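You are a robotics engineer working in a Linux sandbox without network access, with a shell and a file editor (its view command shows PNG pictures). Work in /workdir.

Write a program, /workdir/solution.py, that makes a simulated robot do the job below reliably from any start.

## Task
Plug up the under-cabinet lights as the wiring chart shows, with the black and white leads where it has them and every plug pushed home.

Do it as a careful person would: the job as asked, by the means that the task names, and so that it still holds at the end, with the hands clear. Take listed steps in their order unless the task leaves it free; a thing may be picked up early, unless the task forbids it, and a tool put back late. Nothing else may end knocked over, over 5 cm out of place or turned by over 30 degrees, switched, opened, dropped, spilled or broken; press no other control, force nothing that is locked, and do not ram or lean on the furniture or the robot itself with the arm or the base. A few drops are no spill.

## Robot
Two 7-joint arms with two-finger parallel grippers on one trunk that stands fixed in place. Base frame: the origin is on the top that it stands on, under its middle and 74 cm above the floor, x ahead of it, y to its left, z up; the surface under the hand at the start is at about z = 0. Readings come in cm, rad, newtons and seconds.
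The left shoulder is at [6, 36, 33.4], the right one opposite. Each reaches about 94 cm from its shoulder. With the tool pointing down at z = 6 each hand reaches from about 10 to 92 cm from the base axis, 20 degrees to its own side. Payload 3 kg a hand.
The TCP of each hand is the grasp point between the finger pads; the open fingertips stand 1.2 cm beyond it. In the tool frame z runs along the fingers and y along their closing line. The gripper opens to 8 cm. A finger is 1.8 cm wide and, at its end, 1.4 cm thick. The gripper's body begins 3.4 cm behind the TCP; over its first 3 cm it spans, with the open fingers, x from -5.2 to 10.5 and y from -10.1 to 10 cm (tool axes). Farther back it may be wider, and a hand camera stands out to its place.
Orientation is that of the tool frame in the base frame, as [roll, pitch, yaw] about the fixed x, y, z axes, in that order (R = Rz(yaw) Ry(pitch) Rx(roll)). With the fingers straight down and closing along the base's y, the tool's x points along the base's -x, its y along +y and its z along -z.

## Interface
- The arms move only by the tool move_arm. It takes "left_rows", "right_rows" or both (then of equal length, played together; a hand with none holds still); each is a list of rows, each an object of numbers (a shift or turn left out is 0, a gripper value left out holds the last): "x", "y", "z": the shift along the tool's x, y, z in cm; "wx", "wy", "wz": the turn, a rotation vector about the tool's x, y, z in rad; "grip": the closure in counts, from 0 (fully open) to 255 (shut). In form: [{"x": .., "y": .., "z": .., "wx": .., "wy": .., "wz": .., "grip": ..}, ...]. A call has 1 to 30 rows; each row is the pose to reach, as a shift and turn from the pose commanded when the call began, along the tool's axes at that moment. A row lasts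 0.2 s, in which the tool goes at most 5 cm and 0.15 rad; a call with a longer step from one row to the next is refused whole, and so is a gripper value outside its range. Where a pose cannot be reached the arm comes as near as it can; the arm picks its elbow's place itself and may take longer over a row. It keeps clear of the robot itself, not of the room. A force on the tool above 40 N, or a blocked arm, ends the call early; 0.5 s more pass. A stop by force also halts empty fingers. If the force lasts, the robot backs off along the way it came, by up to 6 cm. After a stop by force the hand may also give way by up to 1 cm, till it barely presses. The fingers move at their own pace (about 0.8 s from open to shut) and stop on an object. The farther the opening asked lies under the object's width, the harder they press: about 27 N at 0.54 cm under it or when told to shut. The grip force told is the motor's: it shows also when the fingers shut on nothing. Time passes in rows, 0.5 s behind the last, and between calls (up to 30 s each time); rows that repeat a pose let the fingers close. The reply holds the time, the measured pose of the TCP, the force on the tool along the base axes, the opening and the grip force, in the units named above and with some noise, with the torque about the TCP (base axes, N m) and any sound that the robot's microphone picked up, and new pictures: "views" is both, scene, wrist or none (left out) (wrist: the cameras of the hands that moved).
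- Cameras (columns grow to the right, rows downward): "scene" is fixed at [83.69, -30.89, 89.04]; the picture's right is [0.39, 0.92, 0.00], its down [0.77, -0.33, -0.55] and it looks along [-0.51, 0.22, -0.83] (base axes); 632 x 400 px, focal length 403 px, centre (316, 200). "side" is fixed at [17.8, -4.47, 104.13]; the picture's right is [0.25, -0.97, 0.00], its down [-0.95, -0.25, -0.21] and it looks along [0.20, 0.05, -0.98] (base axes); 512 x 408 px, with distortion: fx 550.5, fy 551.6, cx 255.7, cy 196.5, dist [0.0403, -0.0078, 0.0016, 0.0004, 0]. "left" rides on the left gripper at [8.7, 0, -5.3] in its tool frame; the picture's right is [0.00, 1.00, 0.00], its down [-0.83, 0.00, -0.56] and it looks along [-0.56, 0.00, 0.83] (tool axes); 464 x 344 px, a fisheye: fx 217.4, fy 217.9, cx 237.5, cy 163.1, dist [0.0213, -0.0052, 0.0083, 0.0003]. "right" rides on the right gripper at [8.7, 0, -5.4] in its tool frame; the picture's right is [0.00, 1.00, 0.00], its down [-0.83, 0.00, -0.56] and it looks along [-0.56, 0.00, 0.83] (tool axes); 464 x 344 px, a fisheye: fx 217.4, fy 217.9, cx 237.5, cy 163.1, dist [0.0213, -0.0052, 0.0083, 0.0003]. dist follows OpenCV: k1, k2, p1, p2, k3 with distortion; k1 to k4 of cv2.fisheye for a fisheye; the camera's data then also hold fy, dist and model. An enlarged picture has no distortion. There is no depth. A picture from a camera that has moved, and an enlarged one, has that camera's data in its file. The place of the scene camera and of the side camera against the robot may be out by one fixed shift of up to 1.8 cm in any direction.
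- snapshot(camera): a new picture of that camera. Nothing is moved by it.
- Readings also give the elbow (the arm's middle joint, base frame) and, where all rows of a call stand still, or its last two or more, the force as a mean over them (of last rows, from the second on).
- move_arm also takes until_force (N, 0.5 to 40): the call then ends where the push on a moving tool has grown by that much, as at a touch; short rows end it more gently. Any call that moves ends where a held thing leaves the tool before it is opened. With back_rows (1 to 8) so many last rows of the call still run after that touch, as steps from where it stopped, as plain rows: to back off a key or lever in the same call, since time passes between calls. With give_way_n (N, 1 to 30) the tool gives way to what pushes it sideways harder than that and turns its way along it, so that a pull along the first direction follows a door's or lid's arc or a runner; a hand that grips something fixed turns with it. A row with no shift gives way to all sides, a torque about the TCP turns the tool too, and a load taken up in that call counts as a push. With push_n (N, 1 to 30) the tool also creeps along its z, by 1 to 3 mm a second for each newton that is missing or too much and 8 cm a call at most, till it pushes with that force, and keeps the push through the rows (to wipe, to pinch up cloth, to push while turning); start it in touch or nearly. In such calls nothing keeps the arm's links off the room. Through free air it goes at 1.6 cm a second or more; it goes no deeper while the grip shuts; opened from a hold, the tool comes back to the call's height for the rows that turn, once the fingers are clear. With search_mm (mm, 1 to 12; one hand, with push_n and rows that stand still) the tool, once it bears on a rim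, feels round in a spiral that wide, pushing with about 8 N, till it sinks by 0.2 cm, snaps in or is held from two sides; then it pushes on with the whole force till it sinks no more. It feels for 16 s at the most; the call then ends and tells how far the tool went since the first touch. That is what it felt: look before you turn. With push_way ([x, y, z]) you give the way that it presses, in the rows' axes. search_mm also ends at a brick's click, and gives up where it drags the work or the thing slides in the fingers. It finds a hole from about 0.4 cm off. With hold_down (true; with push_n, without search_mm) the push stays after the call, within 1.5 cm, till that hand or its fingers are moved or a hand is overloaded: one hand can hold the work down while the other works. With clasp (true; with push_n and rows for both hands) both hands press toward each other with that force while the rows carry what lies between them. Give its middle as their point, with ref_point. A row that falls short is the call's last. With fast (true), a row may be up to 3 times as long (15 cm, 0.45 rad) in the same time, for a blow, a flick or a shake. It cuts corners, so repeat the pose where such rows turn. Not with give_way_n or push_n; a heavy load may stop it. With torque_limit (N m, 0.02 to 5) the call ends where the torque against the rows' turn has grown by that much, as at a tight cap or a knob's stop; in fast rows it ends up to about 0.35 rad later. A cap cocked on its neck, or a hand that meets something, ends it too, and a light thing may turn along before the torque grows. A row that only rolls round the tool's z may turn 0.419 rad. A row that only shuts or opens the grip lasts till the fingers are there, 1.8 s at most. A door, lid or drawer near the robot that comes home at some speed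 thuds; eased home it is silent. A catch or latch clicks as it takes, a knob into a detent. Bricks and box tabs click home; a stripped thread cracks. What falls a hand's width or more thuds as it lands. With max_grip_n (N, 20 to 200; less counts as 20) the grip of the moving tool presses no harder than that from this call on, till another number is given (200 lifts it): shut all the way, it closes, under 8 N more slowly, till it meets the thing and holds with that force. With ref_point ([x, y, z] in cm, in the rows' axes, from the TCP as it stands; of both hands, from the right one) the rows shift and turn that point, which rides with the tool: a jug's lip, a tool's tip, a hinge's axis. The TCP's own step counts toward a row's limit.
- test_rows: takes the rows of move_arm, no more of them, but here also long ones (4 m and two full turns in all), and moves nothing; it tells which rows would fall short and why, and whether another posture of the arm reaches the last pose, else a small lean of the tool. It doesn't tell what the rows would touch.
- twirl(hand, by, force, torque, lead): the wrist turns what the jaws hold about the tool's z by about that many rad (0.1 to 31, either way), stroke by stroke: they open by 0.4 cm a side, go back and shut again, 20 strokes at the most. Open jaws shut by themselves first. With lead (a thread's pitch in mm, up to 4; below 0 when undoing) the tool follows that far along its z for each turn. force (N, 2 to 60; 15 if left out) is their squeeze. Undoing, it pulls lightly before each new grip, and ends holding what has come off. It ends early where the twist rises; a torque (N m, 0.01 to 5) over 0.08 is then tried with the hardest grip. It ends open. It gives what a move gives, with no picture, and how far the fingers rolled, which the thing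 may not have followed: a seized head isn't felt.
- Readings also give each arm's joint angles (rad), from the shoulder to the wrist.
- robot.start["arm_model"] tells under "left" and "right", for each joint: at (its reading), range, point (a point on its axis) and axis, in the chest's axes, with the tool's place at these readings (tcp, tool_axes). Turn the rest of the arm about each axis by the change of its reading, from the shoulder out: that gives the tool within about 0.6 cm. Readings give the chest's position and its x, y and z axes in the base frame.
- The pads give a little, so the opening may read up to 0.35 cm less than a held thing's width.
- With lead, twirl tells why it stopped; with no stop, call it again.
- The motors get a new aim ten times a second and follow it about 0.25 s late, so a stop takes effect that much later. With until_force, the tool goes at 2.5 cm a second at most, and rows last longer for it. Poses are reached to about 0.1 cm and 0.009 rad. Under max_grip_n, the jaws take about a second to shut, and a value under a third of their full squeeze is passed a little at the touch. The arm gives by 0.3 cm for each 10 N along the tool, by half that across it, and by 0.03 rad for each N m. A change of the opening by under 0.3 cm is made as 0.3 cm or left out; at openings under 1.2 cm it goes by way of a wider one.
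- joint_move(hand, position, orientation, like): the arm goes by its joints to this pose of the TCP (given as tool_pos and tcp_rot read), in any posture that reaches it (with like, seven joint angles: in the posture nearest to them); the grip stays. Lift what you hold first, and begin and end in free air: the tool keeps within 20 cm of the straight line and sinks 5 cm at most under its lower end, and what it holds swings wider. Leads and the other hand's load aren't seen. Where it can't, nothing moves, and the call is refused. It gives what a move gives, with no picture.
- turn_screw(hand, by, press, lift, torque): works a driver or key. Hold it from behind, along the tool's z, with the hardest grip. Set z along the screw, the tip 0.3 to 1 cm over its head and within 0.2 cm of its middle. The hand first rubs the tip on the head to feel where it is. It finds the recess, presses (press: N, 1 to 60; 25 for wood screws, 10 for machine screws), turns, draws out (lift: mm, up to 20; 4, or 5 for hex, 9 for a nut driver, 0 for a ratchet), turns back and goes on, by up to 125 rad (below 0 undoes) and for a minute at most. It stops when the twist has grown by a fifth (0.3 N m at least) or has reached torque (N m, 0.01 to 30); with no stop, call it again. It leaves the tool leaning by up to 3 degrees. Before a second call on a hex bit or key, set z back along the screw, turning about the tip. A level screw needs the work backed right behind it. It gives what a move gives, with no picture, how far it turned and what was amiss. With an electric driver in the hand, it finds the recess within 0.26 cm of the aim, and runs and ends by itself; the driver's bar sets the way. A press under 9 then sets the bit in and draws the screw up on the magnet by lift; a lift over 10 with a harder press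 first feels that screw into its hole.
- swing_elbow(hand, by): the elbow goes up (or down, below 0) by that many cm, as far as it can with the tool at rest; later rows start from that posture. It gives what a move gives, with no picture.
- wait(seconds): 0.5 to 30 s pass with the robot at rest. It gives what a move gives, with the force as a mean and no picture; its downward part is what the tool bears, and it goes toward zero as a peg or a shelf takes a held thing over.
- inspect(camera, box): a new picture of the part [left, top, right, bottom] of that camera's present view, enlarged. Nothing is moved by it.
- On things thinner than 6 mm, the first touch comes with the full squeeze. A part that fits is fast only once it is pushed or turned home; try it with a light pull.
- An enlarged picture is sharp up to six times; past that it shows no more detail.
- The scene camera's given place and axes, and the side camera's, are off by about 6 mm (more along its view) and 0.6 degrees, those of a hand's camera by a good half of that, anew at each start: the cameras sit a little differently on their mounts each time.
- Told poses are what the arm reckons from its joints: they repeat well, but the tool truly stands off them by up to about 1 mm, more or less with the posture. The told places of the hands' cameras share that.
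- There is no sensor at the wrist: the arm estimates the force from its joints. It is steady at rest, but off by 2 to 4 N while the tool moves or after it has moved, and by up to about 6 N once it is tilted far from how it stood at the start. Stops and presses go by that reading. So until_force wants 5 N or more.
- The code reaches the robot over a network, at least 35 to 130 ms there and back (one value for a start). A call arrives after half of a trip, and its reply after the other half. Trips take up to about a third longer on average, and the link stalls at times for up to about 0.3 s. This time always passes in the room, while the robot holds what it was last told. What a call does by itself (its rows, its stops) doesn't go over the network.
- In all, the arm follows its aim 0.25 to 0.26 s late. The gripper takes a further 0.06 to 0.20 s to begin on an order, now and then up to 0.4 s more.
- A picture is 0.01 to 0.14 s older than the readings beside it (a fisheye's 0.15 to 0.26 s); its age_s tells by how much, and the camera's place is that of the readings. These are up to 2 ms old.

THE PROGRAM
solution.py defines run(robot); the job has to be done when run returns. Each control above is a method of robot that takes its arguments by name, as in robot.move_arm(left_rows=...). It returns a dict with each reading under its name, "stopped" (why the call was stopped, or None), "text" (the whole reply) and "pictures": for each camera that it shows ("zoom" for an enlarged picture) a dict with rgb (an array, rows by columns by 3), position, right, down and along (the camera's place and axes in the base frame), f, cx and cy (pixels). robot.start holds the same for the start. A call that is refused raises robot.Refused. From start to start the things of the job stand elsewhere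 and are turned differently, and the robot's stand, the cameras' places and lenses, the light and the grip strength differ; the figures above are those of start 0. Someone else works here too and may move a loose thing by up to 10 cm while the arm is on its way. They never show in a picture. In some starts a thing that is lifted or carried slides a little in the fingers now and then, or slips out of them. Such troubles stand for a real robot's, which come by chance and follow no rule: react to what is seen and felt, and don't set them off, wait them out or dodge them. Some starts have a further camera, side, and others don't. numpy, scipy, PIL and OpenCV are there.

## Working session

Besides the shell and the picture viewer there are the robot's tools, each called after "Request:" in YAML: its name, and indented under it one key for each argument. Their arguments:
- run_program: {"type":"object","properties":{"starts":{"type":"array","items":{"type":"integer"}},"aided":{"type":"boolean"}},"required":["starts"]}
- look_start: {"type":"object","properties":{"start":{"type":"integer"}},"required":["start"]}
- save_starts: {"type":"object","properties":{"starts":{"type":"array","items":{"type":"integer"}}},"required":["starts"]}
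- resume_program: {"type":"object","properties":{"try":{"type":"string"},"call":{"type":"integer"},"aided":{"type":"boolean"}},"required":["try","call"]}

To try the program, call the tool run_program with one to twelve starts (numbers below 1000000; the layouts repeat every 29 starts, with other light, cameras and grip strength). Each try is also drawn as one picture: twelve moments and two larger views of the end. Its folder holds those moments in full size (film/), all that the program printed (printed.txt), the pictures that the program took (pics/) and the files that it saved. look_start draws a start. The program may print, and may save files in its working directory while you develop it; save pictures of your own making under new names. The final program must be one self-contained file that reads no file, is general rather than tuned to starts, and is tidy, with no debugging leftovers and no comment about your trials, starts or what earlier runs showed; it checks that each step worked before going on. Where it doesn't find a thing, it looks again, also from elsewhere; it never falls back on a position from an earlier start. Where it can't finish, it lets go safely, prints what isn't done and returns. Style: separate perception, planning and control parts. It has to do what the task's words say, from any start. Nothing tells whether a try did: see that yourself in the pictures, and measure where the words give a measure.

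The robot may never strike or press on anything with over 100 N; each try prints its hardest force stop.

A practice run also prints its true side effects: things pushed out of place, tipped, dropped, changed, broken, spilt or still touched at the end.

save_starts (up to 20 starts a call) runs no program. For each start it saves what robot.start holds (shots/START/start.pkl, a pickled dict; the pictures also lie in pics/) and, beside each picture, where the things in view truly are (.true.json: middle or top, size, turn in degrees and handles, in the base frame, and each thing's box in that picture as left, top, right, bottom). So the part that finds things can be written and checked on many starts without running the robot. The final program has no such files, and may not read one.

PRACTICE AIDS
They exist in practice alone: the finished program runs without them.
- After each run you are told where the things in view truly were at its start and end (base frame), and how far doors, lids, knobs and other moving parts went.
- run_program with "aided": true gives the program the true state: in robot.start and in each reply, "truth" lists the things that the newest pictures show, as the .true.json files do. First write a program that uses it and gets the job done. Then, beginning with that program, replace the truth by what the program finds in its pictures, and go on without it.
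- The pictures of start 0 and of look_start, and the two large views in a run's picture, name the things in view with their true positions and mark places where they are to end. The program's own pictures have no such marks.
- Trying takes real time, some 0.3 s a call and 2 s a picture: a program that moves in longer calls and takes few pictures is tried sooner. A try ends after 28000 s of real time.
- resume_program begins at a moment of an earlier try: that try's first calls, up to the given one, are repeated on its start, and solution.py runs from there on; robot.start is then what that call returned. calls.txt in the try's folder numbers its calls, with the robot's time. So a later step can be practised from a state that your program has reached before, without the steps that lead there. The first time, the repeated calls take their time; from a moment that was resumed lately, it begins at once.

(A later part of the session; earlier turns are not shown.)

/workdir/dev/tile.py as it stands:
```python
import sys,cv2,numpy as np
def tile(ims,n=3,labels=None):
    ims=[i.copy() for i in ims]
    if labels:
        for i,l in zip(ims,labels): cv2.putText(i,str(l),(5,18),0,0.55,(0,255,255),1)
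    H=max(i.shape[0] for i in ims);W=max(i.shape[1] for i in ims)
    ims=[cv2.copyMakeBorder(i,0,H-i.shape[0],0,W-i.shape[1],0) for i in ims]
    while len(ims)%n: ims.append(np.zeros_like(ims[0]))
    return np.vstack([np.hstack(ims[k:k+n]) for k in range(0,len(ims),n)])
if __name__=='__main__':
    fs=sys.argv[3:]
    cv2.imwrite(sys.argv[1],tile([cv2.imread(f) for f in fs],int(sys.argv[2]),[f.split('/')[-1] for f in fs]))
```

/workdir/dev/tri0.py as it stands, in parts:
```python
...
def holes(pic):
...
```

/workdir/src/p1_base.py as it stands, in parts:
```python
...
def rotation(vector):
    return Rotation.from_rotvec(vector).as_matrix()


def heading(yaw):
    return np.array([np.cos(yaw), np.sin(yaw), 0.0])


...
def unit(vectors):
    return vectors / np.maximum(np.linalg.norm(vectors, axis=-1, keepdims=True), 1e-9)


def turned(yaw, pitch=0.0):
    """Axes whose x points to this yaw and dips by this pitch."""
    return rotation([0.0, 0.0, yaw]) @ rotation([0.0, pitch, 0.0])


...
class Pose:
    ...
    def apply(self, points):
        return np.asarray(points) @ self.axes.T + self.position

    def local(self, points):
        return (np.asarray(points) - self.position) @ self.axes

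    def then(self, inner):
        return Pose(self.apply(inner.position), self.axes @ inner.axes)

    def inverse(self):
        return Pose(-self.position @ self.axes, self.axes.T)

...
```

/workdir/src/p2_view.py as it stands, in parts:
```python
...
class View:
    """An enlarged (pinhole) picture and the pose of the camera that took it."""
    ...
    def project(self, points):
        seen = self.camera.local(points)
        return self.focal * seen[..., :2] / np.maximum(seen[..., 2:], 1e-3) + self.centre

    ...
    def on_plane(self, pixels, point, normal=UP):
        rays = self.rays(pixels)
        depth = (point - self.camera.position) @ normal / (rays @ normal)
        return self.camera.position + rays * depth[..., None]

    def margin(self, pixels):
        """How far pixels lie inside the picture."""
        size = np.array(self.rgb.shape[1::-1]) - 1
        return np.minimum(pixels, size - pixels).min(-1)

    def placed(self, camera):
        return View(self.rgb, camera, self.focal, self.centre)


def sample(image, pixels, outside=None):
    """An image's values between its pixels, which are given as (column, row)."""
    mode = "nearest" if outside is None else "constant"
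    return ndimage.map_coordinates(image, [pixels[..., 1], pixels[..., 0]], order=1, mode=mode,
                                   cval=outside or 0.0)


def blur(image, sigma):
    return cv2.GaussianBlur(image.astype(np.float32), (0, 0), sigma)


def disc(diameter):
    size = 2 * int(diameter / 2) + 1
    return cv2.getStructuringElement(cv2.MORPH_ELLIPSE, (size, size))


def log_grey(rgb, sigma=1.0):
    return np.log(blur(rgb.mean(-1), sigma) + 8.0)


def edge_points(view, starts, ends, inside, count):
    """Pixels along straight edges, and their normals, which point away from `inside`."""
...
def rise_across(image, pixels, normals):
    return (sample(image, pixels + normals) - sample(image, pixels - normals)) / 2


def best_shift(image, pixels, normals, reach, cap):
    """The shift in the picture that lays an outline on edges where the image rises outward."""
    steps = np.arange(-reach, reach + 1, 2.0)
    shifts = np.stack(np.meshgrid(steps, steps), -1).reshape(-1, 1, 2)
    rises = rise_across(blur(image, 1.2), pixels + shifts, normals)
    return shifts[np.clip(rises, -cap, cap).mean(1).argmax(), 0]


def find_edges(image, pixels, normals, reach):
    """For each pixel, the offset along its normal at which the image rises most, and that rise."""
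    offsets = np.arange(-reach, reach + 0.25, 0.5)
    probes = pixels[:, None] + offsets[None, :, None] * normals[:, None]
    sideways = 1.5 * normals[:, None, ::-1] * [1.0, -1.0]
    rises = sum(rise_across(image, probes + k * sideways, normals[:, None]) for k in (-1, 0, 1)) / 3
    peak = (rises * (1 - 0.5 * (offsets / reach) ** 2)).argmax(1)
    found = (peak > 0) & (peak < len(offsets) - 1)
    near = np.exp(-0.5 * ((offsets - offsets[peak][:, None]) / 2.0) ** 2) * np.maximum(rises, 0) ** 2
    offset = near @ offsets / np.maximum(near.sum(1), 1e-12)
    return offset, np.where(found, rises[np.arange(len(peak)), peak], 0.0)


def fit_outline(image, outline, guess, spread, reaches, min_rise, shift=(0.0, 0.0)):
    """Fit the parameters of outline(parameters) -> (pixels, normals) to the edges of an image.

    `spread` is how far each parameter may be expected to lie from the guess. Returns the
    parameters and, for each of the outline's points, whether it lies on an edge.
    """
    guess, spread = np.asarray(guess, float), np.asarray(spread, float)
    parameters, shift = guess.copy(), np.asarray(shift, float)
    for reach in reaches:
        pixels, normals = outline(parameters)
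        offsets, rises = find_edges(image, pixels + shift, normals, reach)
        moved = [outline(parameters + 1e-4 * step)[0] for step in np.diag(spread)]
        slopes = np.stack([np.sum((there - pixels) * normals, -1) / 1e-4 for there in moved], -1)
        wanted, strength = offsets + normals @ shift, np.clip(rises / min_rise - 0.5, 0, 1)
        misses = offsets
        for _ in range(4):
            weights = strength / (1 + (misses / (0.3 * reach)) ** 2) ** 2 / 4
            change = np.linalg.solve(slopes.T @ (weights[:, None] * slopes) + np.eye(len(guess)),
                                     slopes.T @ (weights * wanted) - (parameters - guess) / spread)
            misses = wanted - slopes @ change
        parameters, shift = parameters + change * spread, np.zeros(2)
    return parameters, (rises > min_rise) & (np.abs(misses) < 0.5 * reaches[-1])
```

View /workdir/start0/pics/000_scene.png

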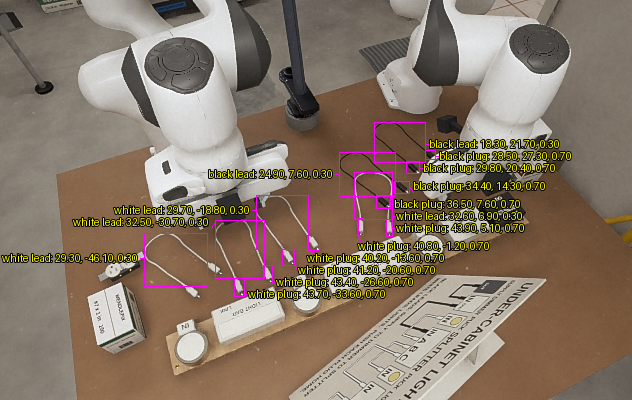

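```bash
cd /workdir && cat dev/fingerfit.py && python3 - <<'E'
import pickle,numpy as np,sys,cv2
sys.path.insert(0,'dev')
from tile import tile
o=pickle.load(open('runs/011_start5/out.pkl','rb'))
for d in o: print(d['tag'],d['side'],d['pic']['rgb'].shape,round(d['pic']['f'],1),d['p'],d['gap'])
print(o[0]['pic'].keys())
print(o[3]['truth'][:3])
ims=[d['pic']['rgb'][...,::-1].copy() for d in o if d['tag'] in('top',)]
cv2.imwrite('dev/t.png',tile([ims[2],ims[1],ims[0],ims[5],ims[4],ims[3]],3))
E
```

```text
import sys,pickle,glob
exec(open('src/p1_base.py').read()+open('src/p2_view.py').read())
from scipy.optimize import least_squares
np.set_printoptions(suppress=True,linewidth=200,precision=3)
def told(x):
    p=x['pic']; tool=Pose(x['p'],x['R'])
    return tool.inverse().then(Pose(p['position'],Rotation.from_matrix(np.array([p['right'],p['down'],p['along']]).T).as_matrix()))
def mkview(p,cam): return View(p['rgb'],cam,p['f'],np.array([p['cx'],p['cy']])-0.5)
data=[];mounts=[]
for f in sorted(glob.glob('runs/01[01]_start*/out.pkl')):
    o=pickle.load(open(f,'rb'))
    for side in ('left','right'):
        xs=[x for x in o if x['tag'].startswith('finger') and x['side']==side]
        ms=[told(x) for x in o if x['side']==side]
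        m=Pose(np.mean([a.position for a in ms],0),Rotation.from_matrix([a.axes for a in ms]).mean().as_matrix())
        mounts.append(m)
        for x in xs:
            if x['gap']>0.1: data.append((len(mounts)-1,x,mkview(x['pic'],m)))
print(np.array([m.position for m in mounts]).mean(0),np.array([m.position for m in mounts]).std(0),mounts[0].axes,np.std([Rotation.from_matrix(m.axes@mounts[0].axes.T).as_rotvec() for m in mounts],0))
v=data[[i for i,d in enumerate(data) if abs(d[1]['gap']-3.29)<1e-6][0]][2]
v=mkview(dict(rgb=v.rgb,f=724.5,cx=233.9,cy=-23),mounts[0])
M=[]
for (u,w,d) in ((61,208,9.24),(69.5,313.7,7.95),(58,314.5,8.0),(52.5,389,8.83)):
    P=v.camera.position+v.rays(np.array([233.4+u,w]))*d; P[1]-=v.camera.position[1]; M.append(P)
M=np.array([[.83,.95,1.1],[.86,.94,-.65],[.86,.81,-.5],[-.86,.8,-.5]])
def edges(M,gap):
    A,B,C,D=M; y=np.array([0,1.,0]); lerp=lambda a,b,t:a+(b-a)*t
    S=np.array([A-0.55*y,lerp(A,B,.1),lerp(C,D,.12),D-0.45*y]); E=np.array([A-0.1*y,lerp(A,B,.9),lerp(C,D,.9),D-0.08*y])
    I=np.tile((B+C)/2-0.4*y,(4,1))
    return [np.vstack([(X+y*gap/2),(X+y*gap/2)*[1,-1,1]]) for X in (S,E,I)]
def cam(m,q): return Pose(m.position+q[:3],rotation(q[3:])@m.axes)
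Q=np.zeros((len(mounts),6)); SP=np.array([.25,.25,.25,.004,.004,.004])
ims=[log_grey(d[2].rgb) for d in data]
for it in range(4):
    obs=[]
    for (k,x,v),im in zip(data,ims):
        out=lambda q: edge_points(v.placed(cam(mounts[k],q)),*edges(M,x['gap']),8)
        if it==0 and x['tag']=='finger':
            px,n=out(Q[k]); ok=v.margin(px)>0; sh=best_shift(im,px,n,66,0.15)
            Q[k],on=fit_outline(im,out,Q[k],SP,(8,6,4,4),0.04,sh)
        px,n=out(Q[k]); off,r=find_edges(im,px,n,8 if it==0 else 4)
        obs.append((px+off[:,None]*n,n,(r>0.04)&(v.margin(px)>5)))
    def res(z):
        M_=z[:12].reshape(4,3); Q_=z[12:].reshape(-1,6); r=[(Q_/SP).ravel()*0.4]
        for (k,x,v),(t,n,ok) in zip(data,obs):
            px,_=edge_points(v.placed(cam(mounts[k],Q_[k])),*edges(M_,x['gap']),8); r.append(np.sum((px-t)*n,1)*ok)
        r.append((M_-M).ravel()*0.5); r.append((M_[1:,0]-[.86,.86,-.86])*100)
        return np.concatenate(r)
    s=least_squares(res,np.r_[M.ravel(),Q.ravel()],loss='soft_l1',f_scale=0.7,x_scale=np.r_[np.ones(12)*.1,np.tile(SP,len(Q))],max_nfev=25)
    M=s.x[:12].reshape(4,3); Q=s.x[12:].reshape(-1,6)
    print(it,np.sqrt(np.mean(s.fun**2)),np.mean([o[2].mean() for o in obs])); print(M)
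print(Q.mean(0),Q.std(0)); print(np.abs(Q).max(0)); print(Q[:4])
pickle.dump((M,Q,mounts),open('dev/finger.pkl','wb'))

for i,((k,x,v),(t,n,ok)) in enumerate(zip(data,obs)):
    px,_=edge_points(v.placed(cam(mounts[k],Q[k])),*edges(M,x['gap']),8); print(k,x['gap'],ok.sum(),np.median(np.abs(np.sum((px-t)*n,1)[ok])).round(2),end=' | ')
rail left (464, 464, 3) 572.0 [31.31 21.98 25.87] 8.0
rail left (464, 464, 3) 573.6 [31.31 21.98 25.87] 8.0
finger left (464, 464, 3) 724.5 [29.04 17.99 21.12] 3.34
top left (464, 464, 3) 604.6 [3.41e+01 2.00e-02 5.32e+01] 8.0
top left (464, 464, 3) 651.6 [3.41e+01 2.00e-02 5.32e+01] 8.0
top left (464, 464, 3) 610.1 [3.41e+01 2.00e-02 5.32e+01] 8.0
chart left (464, 464, 3) 307.2 [3.797e+01 2.000e-02 3.997e+01] 8.0
rail right (464, 464, 3) 574.1 [ 31.29 -22.03  25.99] 8.0
rail right (464, 464, 3) 566.7 [ 31.29 -22.03  25.99] 8.0
finger right (464, 464, 3) 724.5 [ 29.02 -17.95  21.11] 3.28
top right (464, 464, 3) 608.2 [ 3.411e+01 -4.000e-02  5.322e+01] 7.97
top right (464, 464, 3) 653.2 [ 3.411e+01 -4.000e-02  5.322e+01] 7.97
top right (464, 464, 3) 601.4 [ 3.411e+01 -4.000e-02  5.322e+01] 7.97
dict_keys(['position', 'right', 'down', 'along', 'f', 'cx', 'cy', 'age_s', 'rgb'])
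[{'name': 'black lead', 'centre': [25.0, 42.1, 0.3], 'corners': [[18.5, 43.1, 0.2], [29.9, 34.1, 0.7], [34.1, 39.7, 0.7], [22.2, 48.1, 0.2]], 'top_z': 0.7}, {'name': 'black plug', 'centre': [36.0, 38.3, 0.7], 'size': [1.3, 1.3, 4.8], 'yaw': -127.0, 'tilt': 90, 'foot_top_z': [0.0, 1.3]}, {'name': 'black plug', 'centre': [31.8, 32.7, 0.7], 'size': [1.3, 1.3, 4.8], 'yaw': -127.0, 'tilt': 90, 'foot_top_z': [0.0, 1.3]}]
```

View /workdir/dev/t.png

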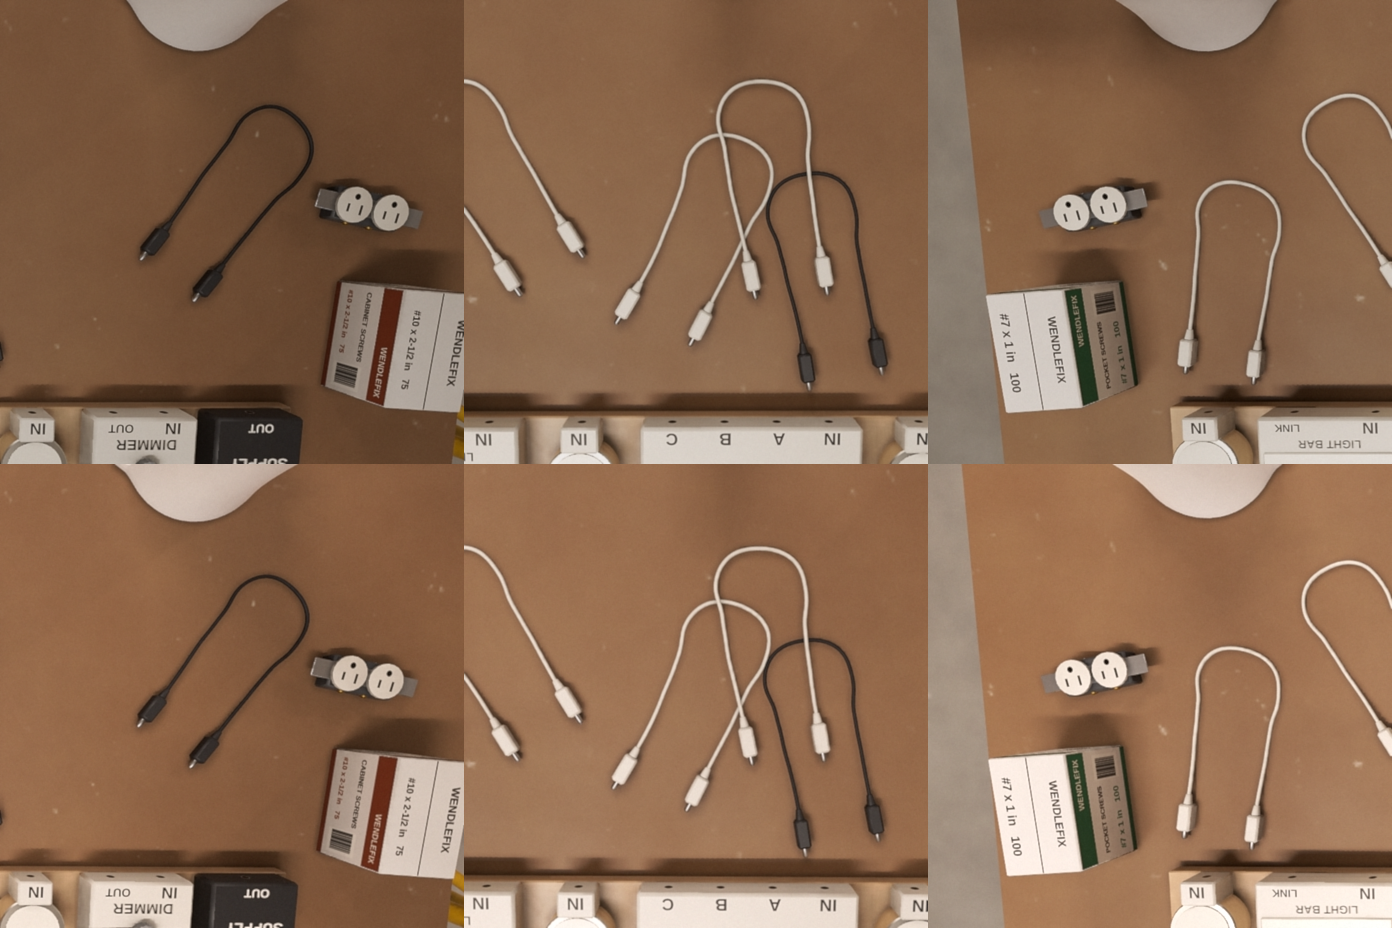

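```bash
cd /workdir && cat shots/0/pics/*scene.true.json | head -c 2500; ls shots/0 shots/0/pics
```

```text
{"time_s": 0.0, "things": [{"name": "black lead", "centre": [18.3, 21.7, 0.3], "corners": [[12.0, 23.5, 0.2], [13.2, 17.4, 0.2], [27.5, 19.9, 0.7], [26.1, 26.8, 0.7]], "top_z": 0.7, "box": [374, 122, 425, 162]}, {"name": "black plug", "centre": [28.5, 27.3, 0.7], "size": [1.3, 1.3, 4.8], "yaw": -79.0, "tilt": 90, "foot_top_z": [0.0, 1.3], "box": [425, 150, 435, 159]}, {"name": "black plug", "centre": [29.8, 20.4, 0.7], "size": [1.3, 1.3, 4.8], "yaw": -79.0, "tilt": 90, "foot_top_z": [0.0, 1.3], "box": [406, 161, 419, 173]}, {"name": "black lead", "centre": [24.9, 7.6, 0.3], "corners": [[18.5, 8.8, 0.2], [20.3, 2.9, 0.2], [34.2, 6.9, 0.7], [32.1, 13.5, 0.7]], "top_z": 0.7, "box": [339, 152, 395, 196]}, {"name": "black plug", "centre": [34.4, 14.3, 0.7], "size": [1.3, 1.3, 4.8], "yaw": -73.0, "tilt": 90, "foot_top_z": [0.0, 1.3], "box": [394, 181, 409, 193]}, {"name": "black plug", "centre": [36.5, 7.6, 0.7], "size": [1.3, 1.3, 4.8], "yaw": -73.0, "tilt": 90, "foot_top_z": [0.0, 1.3], "box": [376, 195, 390, 208]}, {"name": "white lead", "centre": [32.6, 6.9, 0.3], "corners": [[26.4, 5.6, 0.5], [38.6, -0.1, 0.7], [41.7, 6.2, 0.7], [29.8, 12.5, 0.2]], "top_z": 0.7, "box": [354, 172, 392, 219]}, {"name": "white plug", "centre": [43.9, 5.1, 0.7], "size": [1.3, 1.3, 4.8], "yaw": -116.0, "tilt": 90, "foot_top_z": [0.0, 1.3], "box": [386, 219, 392, 236]}, {"name": "white plug", "centre": [40.8, -1.2, 0.7], "size": [1.3, 1.3, 4.8], "yaw": -116.0, "tilt": 90, "foot_top_z": [0.0, 1.3], "box": [358, 218, 363, 235]}, {"name": "white lead", "centre": [29.7, -18.8, 0.3], "corners": [[23.6, -16.6, 0.2], [24.5, -22.8, 0.2], [38.9, -20.9, 0.7], [37.8, -14.0, 0.7]], "top_z": 0.7, "box":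 [256, 195, 308, 249]}, {"name": "white plug", "centre": [40.2, -13.6, 0.7], "size": [1.3, 1.3, 4.8], "yaw": -81.0, "tilt": 90, "foot_top_z": [0.0, 1.3], "box": [307, 235, 319, 250]}, {"name": "white plug", "centre": [41.2, -20.6, 0.7], "size": [1.3, 1.3, 4.8], "yaw": -81.0, "tilt": 90, "foot_top_z": [0.0, 1.3], "box": [282, 249, 294, 265]}, {"name": "white lead", "centre": [32.5, -30.7, 0.3], "corners": [[26.6, -27.9, 0.2], [26.9, -34.1, 0.2], [41.4, -33.7, 0.7], [41.0, -26.7, 0.7]], "top_z": 0.7, "box": [215, 220, 264, 278]}, {"name": "white plug", "centre": [43.4, -26.6, 0.7], "size": [1.3, 1.3, 4.8], "yaw": -87.0, "tilt": 90, "foot_top_z": [0.0, 1.3], "box": [263, 265, 272, 283]}, {"name": "white plug", "centre": [43.7, -33.6, 0.7], "size": [1.3, 1.3, 4.8], "yaw": -87.0, "tilt": 90, "foot_tshots/0:
pics
start.pkl

shots/0/pics:
000_left.json
000_left.png
000_left.true.json
000_right.json
000_right.png
000_right.true.json
000_scene.json
000_scene.png
000_scene.true.json
000_side.json
000_side.png
000_side.true.json
```

```bash
cd /workdir && python3 - <<'E'
import json,glob,collections,numpy as np
names=collections.Counter()
for f in glob.glob('shots/*/pics/*.true.json'):
    for t in json.load(open(f))['things']: names[t['name']]+=1
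print(names)
for s in (0,5,7):
  for f in glob.glob(f'shots/{s}/pics/*.true.json'):
    for t in json.load(open(f))['things']:
        if 'lead' not in t['name'] and 'plug' not in t['name']: print(s,t)
E
```

```text
Counter({'white plug': 960, 'black plug': 640, 'white lead': 640, 'black lead': 320})
```

```bash
cd /workdir && python3 - <<'E'
import pickle,numpy as np,sys,cv2
sys.path.insert(0,'dev')
from tile import tile
ims=[]
for s in (5,7,9):
    o=pickle.load(open(f'runs/011_start{s}/out.pkl','rb'))
    ims+=[d['pic']['rgb'][...,::-1].copy() for d in o if d['tag'] in('rail',)]
cv2.imwrite('dev/t.png',cv2.resize(tile(ims,4),None,fx=0.8,fy=0.8,interpolation=cv2.INTER_AREA))
E
```

```text
(no output)
```

View /workdir/dev/t.png

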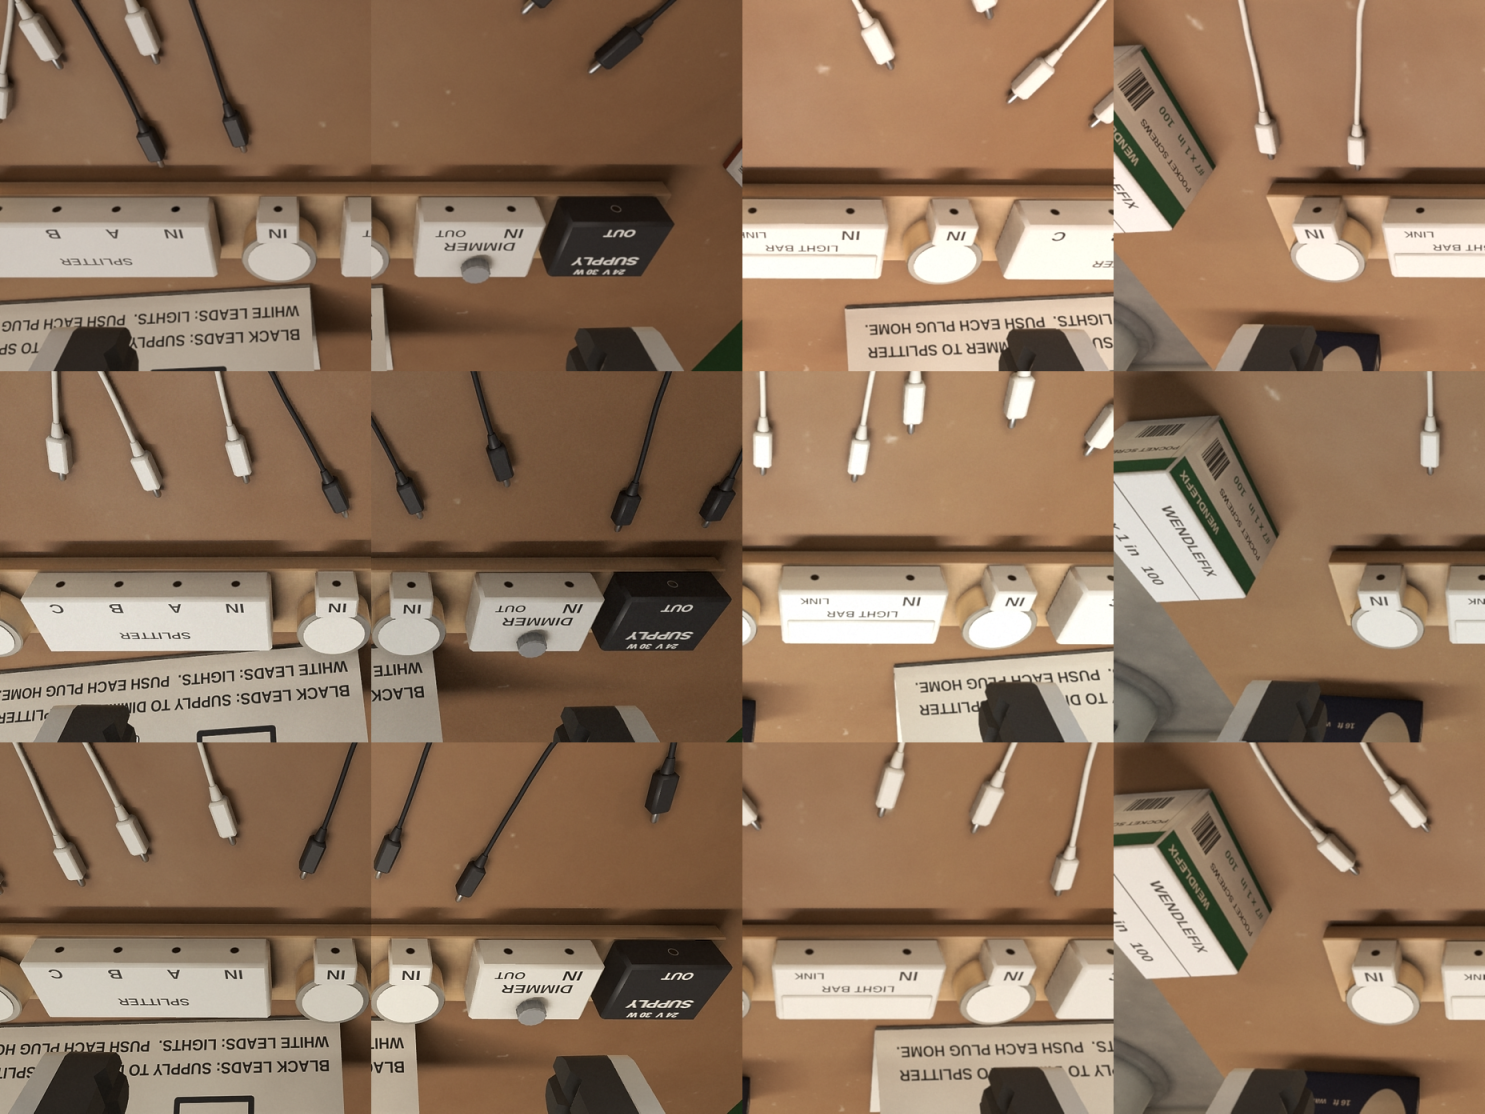

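```bash
cd /workdir && python3 - <<'E'
s=open('src/p2_view.py').read()
s=s.replace('''def sample(image''','''def flatten(views, low, high, cell, height):
    """Pictures from one place as one that looks straight down: a map of the plane at a height.

    Columns run along x and rows along y, from `low` to `high`; what no picture shows is black.
    """
    eye = views[0].camera.position
    flat = View(None, Pose(eye, np.diag([1.0, 1.0, -1.0])), (eye[2] - height) / cell,
                (eye[:2] - low) / cell)
    size = np.round((np.asarray(high) - low) / cell).astype(int)
    places = flat.on_plane(np.stack(np.meshgrid(*map(np.arange, size)), -1), height * UP)
    total, weight = np.zeros(places.shape, np.float32), np.zeros(places.shape[:2], np.float32)
    for view in views:
        pixels = view.project(places).astype(np.float32)
        share = np.clip(view.margin(pixels), 0, 30).astype(np.float32)
        total += share[..., None] * cv2.remap(view.rgb.astype(np.float32), pixels, None,
                                              cv2.INTER_CUBIC, borderMode=cv2.BORDER_REPLICATE)
        weight += share
    flat.rgb = np.clip(total / np.maximum(weight, 1e-6)[..., None], 0, 255)
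    return flat


def sample(image''')
s=s.replace('''def log_grey(''','''def peaks(image, apart, least):
    """The (column, row) of the image's local maxima over `least`, the highest first."""
    rows, columns = np.nonzero((image == cv2.dilate(image, disc(2 * apart))) & (image > least))
    return np.stack([columns, rows], -1)[np.argsort(-image[rows, columns])]


def log_grey(''')
open('src/p2_view.py','w').write(s)
E
cat > src/p3_rail.py <<'E'
# ======================================================================================
# Perception: the hand's camera and the rail
# ======================================================================================

def pad_edges(gap):
    """Edges of the dark finger pads in the tool frame: their starts, ends and a point inside."""
    tip, rear, step, far = np.array([[0.80, 0.95, 1.10], [0.85, 0.94, -0.65],
                                     [0.86, 0.81, -0.47], [-0.85, 0.80, -0.48]])
    out = np.array([0.0, 1.0, 0.0])
    starts = [tip - 0.55 * out, tip + 0.1 * (rear - tip), step + 0.12 * (far - step), far - 0.45 * out]
    ends = [tip - 0.1 * out, tip + 0.9 * (rear - tip), step + 0.9 * (far - step), far - 0.08 * out]
    inside = 4 * [(rear + step) / 2 - 0.4 * out]
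    halves = [np.array(points) + out * gap / 2 for points in (starts, ends, inside)]
    return [np.vstack([half, half * [1.0, -1.0, 1.0]]) for half in halves]


def find_mount(view, gap):
    """Where the camera truly sits on the tool, from a picture of the pads in the tool frame."""
    def mount(change):
        return Pose(view.camera.position + change[:3], rotation(change[3:]) @ view.camera.axes)

    def outline(change):
        return edge_points(view.placed(mount(change)), *pad_edges(gap), 8)

    image = log_grey(view.rgb)
    shift = best_shift(image, *outline(np.zeros(6)), int(0.1 * view.focal), 0.15)
    change, on_edge = fit_outline(image, outline, np.zeros(6), 3 * [0.25] + 3 * [0.004],
                                  (8, 6, 4, 4), 0.04, shift)
    return mount(change) if on_edge.mean() > 0.7 else None


@dataclass
class Rail:
    """The rail's frame has x into the sockets and y toward the supply, whose socket is its origin."""
    pose: Pose

    @property
    def yaw(self):
        return np.arctan2(self.pose.axes[1, 0], self.pose.axes[0, 0])

    def mouth(self, socket):
        return self.pose.apply([0.0, -SOCKET_ALONG[socket], 0.0])

    def seat(self, socket):
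        """The pose of a plug that is home in a socket."""
        return Pose(self.mouth(socket) - PLUG_HALF * self.pose.axes[:, 0], self.pose.axes)


def find_holes(view):
    """The places of small round dark spots on a light ground, were they at the sockets' height."""
    cell, ring = 0.08, np.linspace(0, 2 * np.pi, 12, endpoint=False)
    corners = view.on_plane(np.array([[0, 0], [0, 463], [463, 0], [463, 463]]), SOCKET_Z * UP)[:, :2]
    eye = view.camera.position[:2]
    flat = flatten([view], np.maximum(corners.min(0), eye - 45), np.minimum(corners.max(0), eye + 45),
                   cell, SOCKET_Z)
    grey = log_grey(flat.rgb, 1.2)
    around = [np.roll(grey, np.round(0.62 / cell * heading(a)[:2]).astype(int), (0, 1)) for a in ring]
    spots = peaks(blur(np.min(around, 0) - grey, 1.0), 1.0 / cell, 0.35)
    return flat.on_plane(spots[:40], SOCKET_Z * UP)


def find_rail(holes):
    """The rail whose row of sockets explains most of these holes, if it explains enough."""
    if len(holes) < 2:
        return None
    tree, best = cKDTree(holes), None
    for first, second in itertools.permutations(holes, 2):
        length = np.linalg.norm(second - first)
        way = (second - first) / max(length, 1e-6)
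        if length < 12 or np.cross(way, first)[2] < 0:
            continue
        for start in np.nonzero(np.abs(SOCKET_ALONG - SOCKET_ALONG[:, None] - length) < 0.5)[0]:
            misses, nearest = tree.query(first + (SOCKET_ALONG - SOCKET_ALONG[start])[:, None] * way)
            score = np.sum(np.maximum(1 - (misses / 0.6) ** 2, 0))
            if best is None or score > best[0]:
                best = score, misses < 0.6, nearest
    if best is None or best[1].sum() < 8:
        return None
    way, origin = np.polyfit(SOCKET_ALONG[best[1]], holes[best[2][best[1]]], 1)
    middle = SOCKET_ALONG[best[1]].mean()
    return Rail(Pose(origin + middle * (way - unit(way)), turned(np.arctan2(way[0], -way[1]))))


E
cat > dev/load.py <<'E'
import sys,pickle,glob,time,os
sys.path.insert(0,'/workdir/dev')
from tile import tile
def _src(n): return ''.join(open(f).read() for f in sorted(glob.glob('/workdir/src/p*.py'))[:n])
exec(compile(_src(int(os.environ.get('NP',99))),'all','exec'))
np.set_printoptions(suppress=True,linewidth=200,precision=2)
def told(x):
    p=x['pic']; tool=Pose(x['p'],x['R'])
    return tool.inverse().then(Pose(p['position'],Rotation.from_matrix(np.array([p['right'],p['down'],p['along']]).T).as_matrix()))
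def mkview(p,cam): return View(p['rgb'],cam,p['f'],np.array([p['cx'],p['cy']])-0.5)
def survey(s):
    f=glob.glob(f'/workdir/runs/01[012]_start{s}/out.pkl')[0]
    o=pickle.load(open(f,'rb')); V={}
    for side in ('left','right'):
        xs=[x for x in o if x['side']==side]
        ms=[told(x) for x in xs]
        m=Pose(np.mean([a.position for a in ms],0),Rotation.from_matrix([a.axes for a in ms]).mean().as_matrix())
        x=[x for x in xs if x['tag']=='finger'][0]
        m2=find_mount(mkview(x['pic'],m),x['gap'])
        if m2 is None: print('no mount',s,side); m2=m
        for x in xs: V.setdefault((x['tag'],side),[]).append(mkview(x['pic'],Pose(x['p'],x['R']).then(m2)))
    truth={}
    for x in o:
        for t in x['truth'] or []: truth[(t['name'],)+tuple(t['centre'])]=t
    V['truth']=list(truth.values())
    return V
def bgr(v): return np.ascontiguousarray(np.clip(v.rgb,0,255).astype(np.uint8)[...,::-1])
def show(im): return np.ascontiguousarray(im.transpose(1,0,2)[::-1,::-1])
E
cat > dev/t_rail.py <<'E'
exec(open('/workdir/dev/load.py').read())
A=[]
for s in range(14):
    V=survey(s); t=time.time()
    hs=[np.vstack([find_holes(v) for v in V['rail',side]]) for side in ('left','right')]
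    r=find_rail(np.vstack(hs))
    if r is None: print(s,'none'); continue
    out=[]
    for h in hs:
        l=r.pose.local(h); a=np.full((12,2),np.nan)
        for k in range(12):
            d=np.hypot(l[:,0],l[:,1]+SOCKET_ALONG[k])
            if d.min()<1.2: a[k]=l[d.argmin(),:2]*[1,-1]
        out.append(a)
    A.append(out)
    print(s,len(hs[0]),len(hs[1]),r.pose.position,round(np.degrees(r.yaw),2),round(time.time()-t,1))
A=np.array(A)
for side in (0,1):
    print(np.nanmean(A[:,side,:,0],0)); print(np.nanmean(A[:,side,:,1],0)); print(np.nanmean(np.diff(A[:,side,:,1]),0),np.nanstd(np.diff(A[:,side,:,1]),0)); print(np.isfinite(A[:,side,:,0]).sum(0))
E
python3 -W ignore dev/t_rail.py
```

```text
0 7 12 [48.18 31.67  3.5 ] 0.37 0.2
1 18 9 [48.44 41.6   3.5 ] 0.03 0.2
2 9 11 [48.66 31.47  3.5 ] -0.22 0.2
3 7 8 [48.41 41.61  3.5 ] 0.02 0.2
4 8 8 [48.45 41.57  3.5 ] -0.06 0.2
5 10 9 [48.36 41.44  3.5 ] 0.0 0.2
no mount 6 right
6 14 5 [48.57 46.52  3.5 ] -0.42 0.2
no mount 7 right
7 24 4 [48.67 46.5   3.5 ] -0.5 0.2
8 19 9 [48.26 41.43  3.5 ] 0.41 0.2
9 26 5 [48.76 46.58  3.5 ] -0.37 0.3
10 10 7 [48.57 41.43  3.5 ] -0.1 0.2
11 6 15 [48.25 31.52  3.5 ] 0.43 0.2
12 10 6 [48.59 41.52  3.5 ] -0.01 0.2
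no mount 13 left
13 19 7 [47.96 46.57  3.5 ] 0.29 0.2
[  nan -0.01 -0.01 -0.02 -0.02  0.   -0.02  0.03   nan   nan   nan   nan]
[  nan  8.54 13.54 21.49 29.76 34.52 39.26 43.94   nan   nan   nan   nan]
[ nan 5.   7.96 8.27 4.78 4.74 4.74  nan  nan  nan  nan] [ nan 0.07 0.07 0.08 0.04 0.07 0.07  nan  nan  nan  nan]
[ 0 14 14 14 14 11 11  4  0  0  0  0]
[  nan   nan   nan   nan  0.2   0.09  0.13  0.07  0.01 -0.01 -0.01 -0.03]
[  nan   nan   nan   nan 29.9  34.58 39.45 44.25 52.57 61.05 69.   77.47]
[ nan  nan  nan  nan 4.72 4.8  4.8  8.3  8.49 7.95 8.47] [ nan  nan  nan  nan 0.   0.   0.   0.04 0.07 0.09 0.09]
[ 0  0  0  0  1  3  5 10 14 14 14 14]
```

```bash
cd /workdir && cat > dev/t_mount.py <<'E'
exec(open('/workdir/dev/load.py').read())
ims=[];labs=[]
for s in range(14):
    f=glob.glob(f'/workdir/runs/01[012]_start{s}/out.pkl')[0]
    o=pickle.load(open(f,'rb'))
    for side in ('left','right'):
        xs=[x for x in o if x['side']==side]; ms=[told(x) for x in xs]
        m=Pose(np.mean([a.position for a in ms],0),Rotation.from_matrix([a.axes for a in ms]).mean().as_matrix())
        x=[x for x in xs if x['tag']=='finger'][0]; view=mkview(x['pic'],m); gap=x['gap']
        mount=lambda c: Pose(view.camera.position+c[:3],rotation(c[3:])@view.camera.axes)
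        outline=lambda c: edge_points(view.placed(mount(c)),*pad_edges(gap),8)
        image=log_grey(view.rgb)
        shift=best_shift(image,*outline(np.zeros(6)),int(0.1*view.focal),0.15)
        c,on=fit_outline(image,outline,np.zeros(6),3*[.25]+3*[.004],(8,6,4,4),0.04,shift)
        print(s,side,shift,c[:3],c[3:]*1000,on.mean().round(2))
        if on.mean()<0.8:
            im=bgr(view); px,_=outline(c)
            for p,k in zip(px,on): cv2.circle(im,tuple(np.round(p).astype(int).tolist()),2,(0,255,0) if k else (0,0,255),-1)
            ims.append(im); labs.append(f'{s}{side}')
cv2.imwrite('dev/t.png',tile(ims,3,labs))
E
python3 -W ignore dev/t_mount.py
```

```text
0 left [-38. -36.] [-0.07  0.38 -0.42] [ 0.3  -1.57 -1.93] 0.86
0 right [ 4. 48.] [0.12 0.07 0.52] [ 4.2   1.39 -1.99] 0.95
1 left [ -8. -12.] [-0.29  0.16  0.03] [ 0.44 -0.53 -0.46] 0.88
1 right [14. 38.] [ 0.02 -0.27  0.45] [ 2.98  0.93 -0.98] 0.89
2 left [-14.   8.] [ 0.26  0.21 -0.04] [ 1.2  -0.06 -1.6 ] 0.98
2 right [38. 12.] [-0.24 -0.54  0.26] [-4.32  0.47  4.24] 0.75
3 left [ 8. -8.] [-0.02 -0.09 -0.09] [-0.12 -0.77  0.56] 0.98
3 right [ 10. -14.] [ 0.06 -0.18 -0.21] [ 3.84 -0.65 -1.85] 1.0
4 left [-4. 34.] [-0.17 -0.11  0.5 ] [ 2.05  0.84 -0.73] 0.84
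4 right [ 6. 24.] [ 0.14 -0.11  0.25] [-1.41  0.85  1.3 ] 0.95
5 left [30.  4.] [-0.16 -0.41  0.15] [0.47 0.32 0.44] 0.75
5 right [24.  8.] [ 0.06 -0.29  0.07] [ 2.29  0.36 -0.86] 0.97
6 left [0. 4.] [ 0.17  0.03 -0.04] [ 5.   -0.19 -2.94] 0.98
6 right [8. 2.] [-0.04 -0.1   0.04] [-2.12  0.02  2.11] 0.38
7 left [20. 16.] [ 0.18 -0.23  0.11] [ 1.39  0.62 -0.54] 0.92
7 right [-16. -44.] [-0.23  0.11 -0.44] [ 0.36 -1.37 -0.48] 0.31
8 left [ 2. 28.] [-0.23 -0.17  0.45] [ 7.61  0.77 -3.92] 0.86
8 right [-16.  -6.] [-0.02  0.19 -0.09] [-1.15 -0.29 -0.25] 0.94
9 left [  0. -26.] [-0.19 -0.01 -0.23] [ 4.04 -1.01 -2.36] 0.97
9 right [-18.   2.] [ 0.2   0.26 -0.11] [-2.13 -0.33  0.81] 1.0
10 left [ 36. -26.] [-0.28 -0.43 -0.2 ] [-2.14 -0.74  2.57] 0.77
10 right [  0. -20.] [ 0.3   0.15 -0.41] [-0.06 -0.66 -0.5 ] 1.0
11 left [ -8. -48.] [-0.2   0.03 -0.48] [-3.02 -1.66  2.3 ] 1.0
11 right [-12.  20.] [ 0.54  0.02 -0.1 ] [-4.68  0.73  2.47] 1.0
12 left [-6.  0.] [-0.06  0.07  0.03] [ 1.42 -0.1  -1.24] 0.94
12 right [ 12. -24.] [ 0.39  0.03 -0.51] [ 2.46 -0.61 -1.64] 1.0
13 left [ 18. -44.] [-0.05 -0.1  -0.54] [ 1.07 -1.52 -0.47] 0.47
13 right [-6. -2.] [-0.36  0.19  0.19] [-2.35 -0.5   1.17] 0.97
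```

View /workdir/dev/t.png

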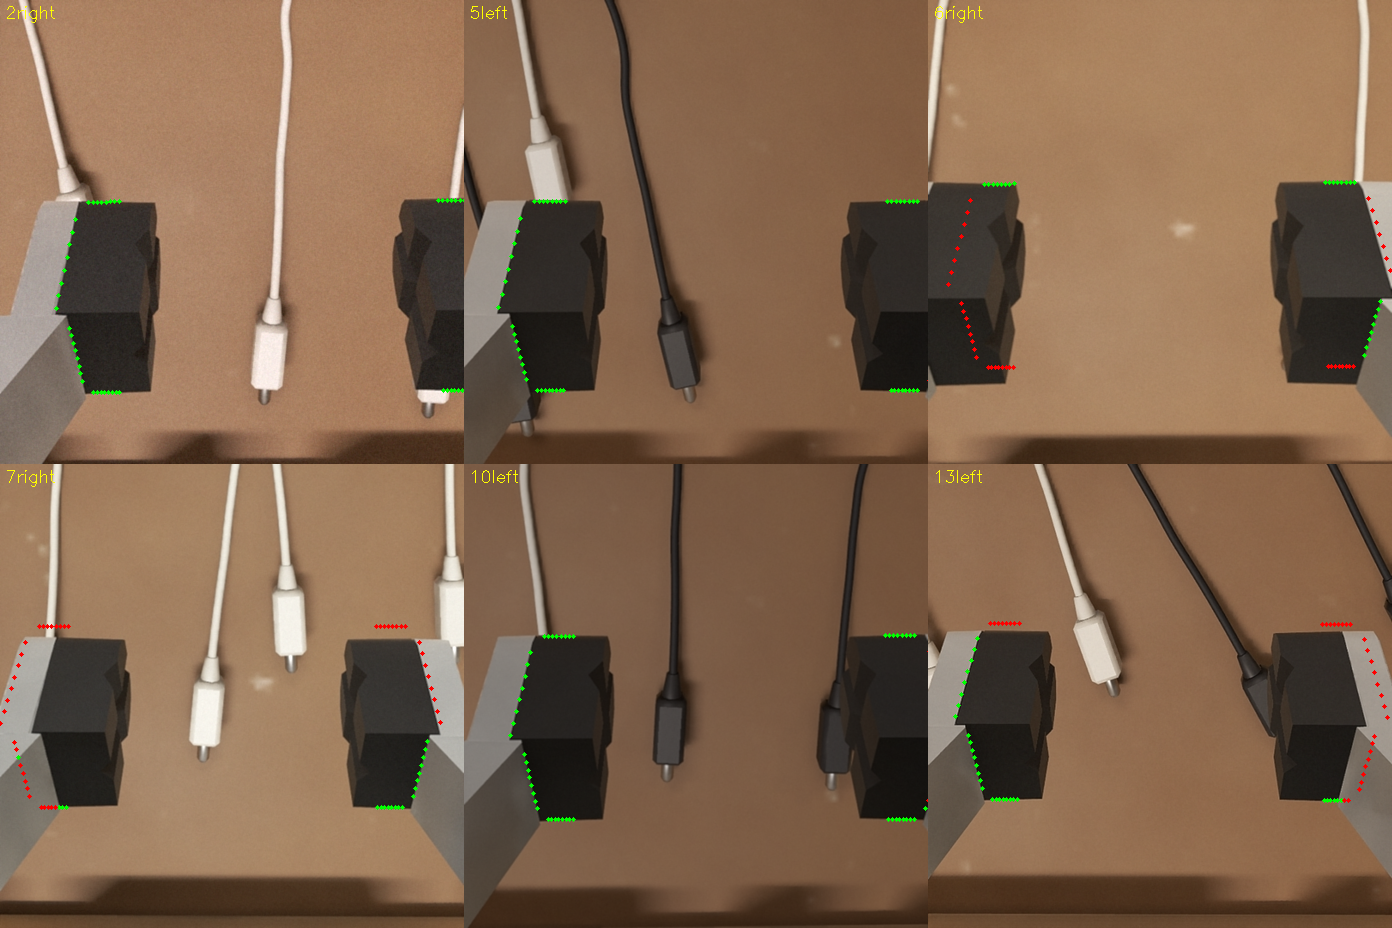

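```bash
cd /workdir && python3 - <<'E'
s=open('src/p2_view.py').read()
a=s.index('def best_shift'); b=s.index('def find_edges')
s=s[:a]+'''def best_start(image, outline, starts, reach, cap):
    """Of these parameters, those whose outline, shifted in the picture, lies best on edges where
    the image rises outward; and that shift."""
    steps = np.arange(-reach, reach + 1, 2.0)
    shifts = np.stack(np.meshgrid(steps, steps), -1).reshape(-1, 1, 2)
    image, scores = blur(image, 1.2), []
    for start in starts:
        pixels, normals = outline(start)
        scores.append(np.clip(rise_across(image, pixels + shifts, normals), -cap, cap).mean(1))
    start, shift = np.unravel_index(np.argmax(scores), np.shape(scores))
    return starts[start], shifts[shift, 0]


'''+s[b:]
s=s.replace('def fit_outline(image, outline, guess, spread, reaches, min_rise, shift=(0.0, 0.0)):','def fit_outline(image, outline, guess, spread, reaches, min_rise, start=None):')
s=s.replace('''    `spread` is how far each parameter may be expected to lie from the guess. Returns the
    parameters and, for each of the outline's points, whether it lies on an edge.''','''    `spread` is how far each parameter may be expected to lie from the guess, `start` is what
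    best_start gave. Returns the parameters and, for each point, whether it lies on an edge.''')
s=s.replace('    parameters, shift = guess.copy(), np.asarray(shift, float)\n','    parameters, shift = start or (guess, np.zeros(2))\n')
open('src/p2_view.py','w').write(s)
s=open('src/p3_rail.py').read()
s=s.replace('''    shift = best_shift(image, *outline(np.zeros(6)), int(0.1 * view.focal), 0.15)
''','''    depths = np.outer(np.linspace(-1.2, 1.2, 9), np.r_[view.camera.axes[:, 2], 0.0, 0.0, 0.0])
    start = best_start(image, outline, depths, int(0.1 * view.focal), 0.15)
''').replace("0.04, shift)","0.04, start)")
open('src/p3_rail.py','w').write(s)
s=open('dev/t_mount.py').read()
s=s.replace("shift=best_shift(image,*outline(np.zeros(6)),int(0.1*view.focal),0.15)","shift=best_start(image,outline,np.outer(np.linspace(-1.2,1.2,9),np.r_[view.camera.axes[:,2],0,0,0]),int(0.1*view.focal),0.15)")
s=s.replace("print(s,side,shift,c[:3],c[3:]*1000,on.mean().round(2))","C.append(np.r_[c[:3],c[3:]*1000,on.mean()])").replace("ims=[];labs=[]","ims=[];labs=[];C=[]")+"\nC=np.array(C);print(C.mean(0),C.std(0),np.abs(C).max(0));print(C[:,-1])\n"
open('dev/t_mount.py','w').write(s)
E
python3 -W ignore dev/t_mount.py; python3 -W ignore dev/t_rail.py
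```

```text
[ 0.01 -0.03 -0.03  0.75 -0.17 -0.33  0.92] [0.27 0.22 0.37 2.83 0.85 1.8  0.09] [0.67 0.54 0.83 7.6  1.67 4.25 1.  ]
[0.86 0.95 0.88 0.89 0.98 0.75 0.98 1.   0.84 0.95 0.75 0.97 0.98 0.73 0.92 1.   0.86 0.94 0.97 1.   0.77 1.   1.   1.   0.94 1.   1.   0.97]
0 7 12 [48.17 31.67  3.5 ] 0.37 0.3
1 18 9 [48.44 41.6   3.5 ] 0.03 0.3
2 9 11 [48.66 31.47  3.5 ] -0.22 0.2
3 7 8 [48.41 41.61  3.5 ] 0.02 0.2
4 8 8 [48.45 41.57  3.5 ] -0.06 0.2
5 10 9 [48.36 41.44  3.5 ] 0.0 0.3
6 14 5 [48.45 46.58  3.5 ] -0.13 0.2
7 24 4 [48.55 46.56  3.5 ] -0.21 0.2
8 19 9 [48.26 41.43  3.5 ] 0.41 0.2
9 26 5 [48.76 46.58  3.5 ] -0.37 0.2
10 10 7 [48.57 41.43  3.5 ] -0.1 0.2
11 6 15 [48.24 31.52  3.5 ] 0.43 0.2
12 10 6 [48.59 41.52  3.5 ] -0.01 0.2
13 22 7 [48.35 46.57  3.5 ] -0.02 0.2
[  nan -0.   -0.01 -0.02 -0.02 -0.   -0.02  0.03   nan   nan   nan   nan]
[  nan  8.52 13.52 21.49 29.79 34.55 39.31 44.12   nan   nan   nan   nan]
[ nan 5.   7.97 8.29 4.78 4.76 4.78  nan  nan  nan  nan] [ nan 0.06 0.03 0.04 0.04 0.04 0.03  nan  nan  nan  nan]
[ 0 14 14 14 14 11 11  4  0  0  0  0]
[  nan   nan   nan   nan  0.2   0.09  0.13  0.07  0.01 -0.01 -0.01 -0.02]
[  nan   nan   nan   nan 29.9  34.58 39.45 44.25 52.55 61.04 69.01 77.48]
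[ nan  nan  nan  nan 4.72 4.8  4.8  8.3  8.49 7.97 8.48] [ nan  nan  nan  nan 0.   0.   0.   0.04 0.03 0.05 0.03]
[ 0  0  0  0  1  3  5 10 14 14 14 14]
```

```bash
cd /workdir && cat > dev/t_map.py <<'E'
exec(open('/workdir/dev/load.py').read())
ims=[]
for s,side in ((3,'left'),(7,'left')):
    V=survey(s)
    flat=flatten(V['top',side],np.array([9.,-62]),np.array([52.,62]),0.1,0.5)
    rgb=flat.rgb
    small=cv2.resize(rgb.astype(np.uint8),None,fx=.25,fy=.25,interpolation=cv2.INTER_AREA)
    bg=cv2.resize(cv2.medianBlur(small,21),rgb.shape[1::-1]).astype(np.float32)
    l=np.log(blur(rgb,0.7)+8)-np.log(bg+8)
    W=np.clip(l[...,2]/0.8,0,1); K=np.clip(-l[...,0]/0.9,0,1)
    lg=np.log(blur(rgb,1.0)+8); tint=lg[...,0]-lg[...,2]
    t0=np.median(tint); print(t0)
    N=np.clip(1-tint/t0,0,1)
    ims+=[show(bgr(flat)),show((np.dstack([W,N,K])*255).astype(np.uint8))]
cv2.imwrite('dev/t.png',np.vstack([np.ascontiguousarray(i) for i in ims]))
E
python3 -W ignore dev/t_map.py
```

```text
0.5588417
0.5717919
```

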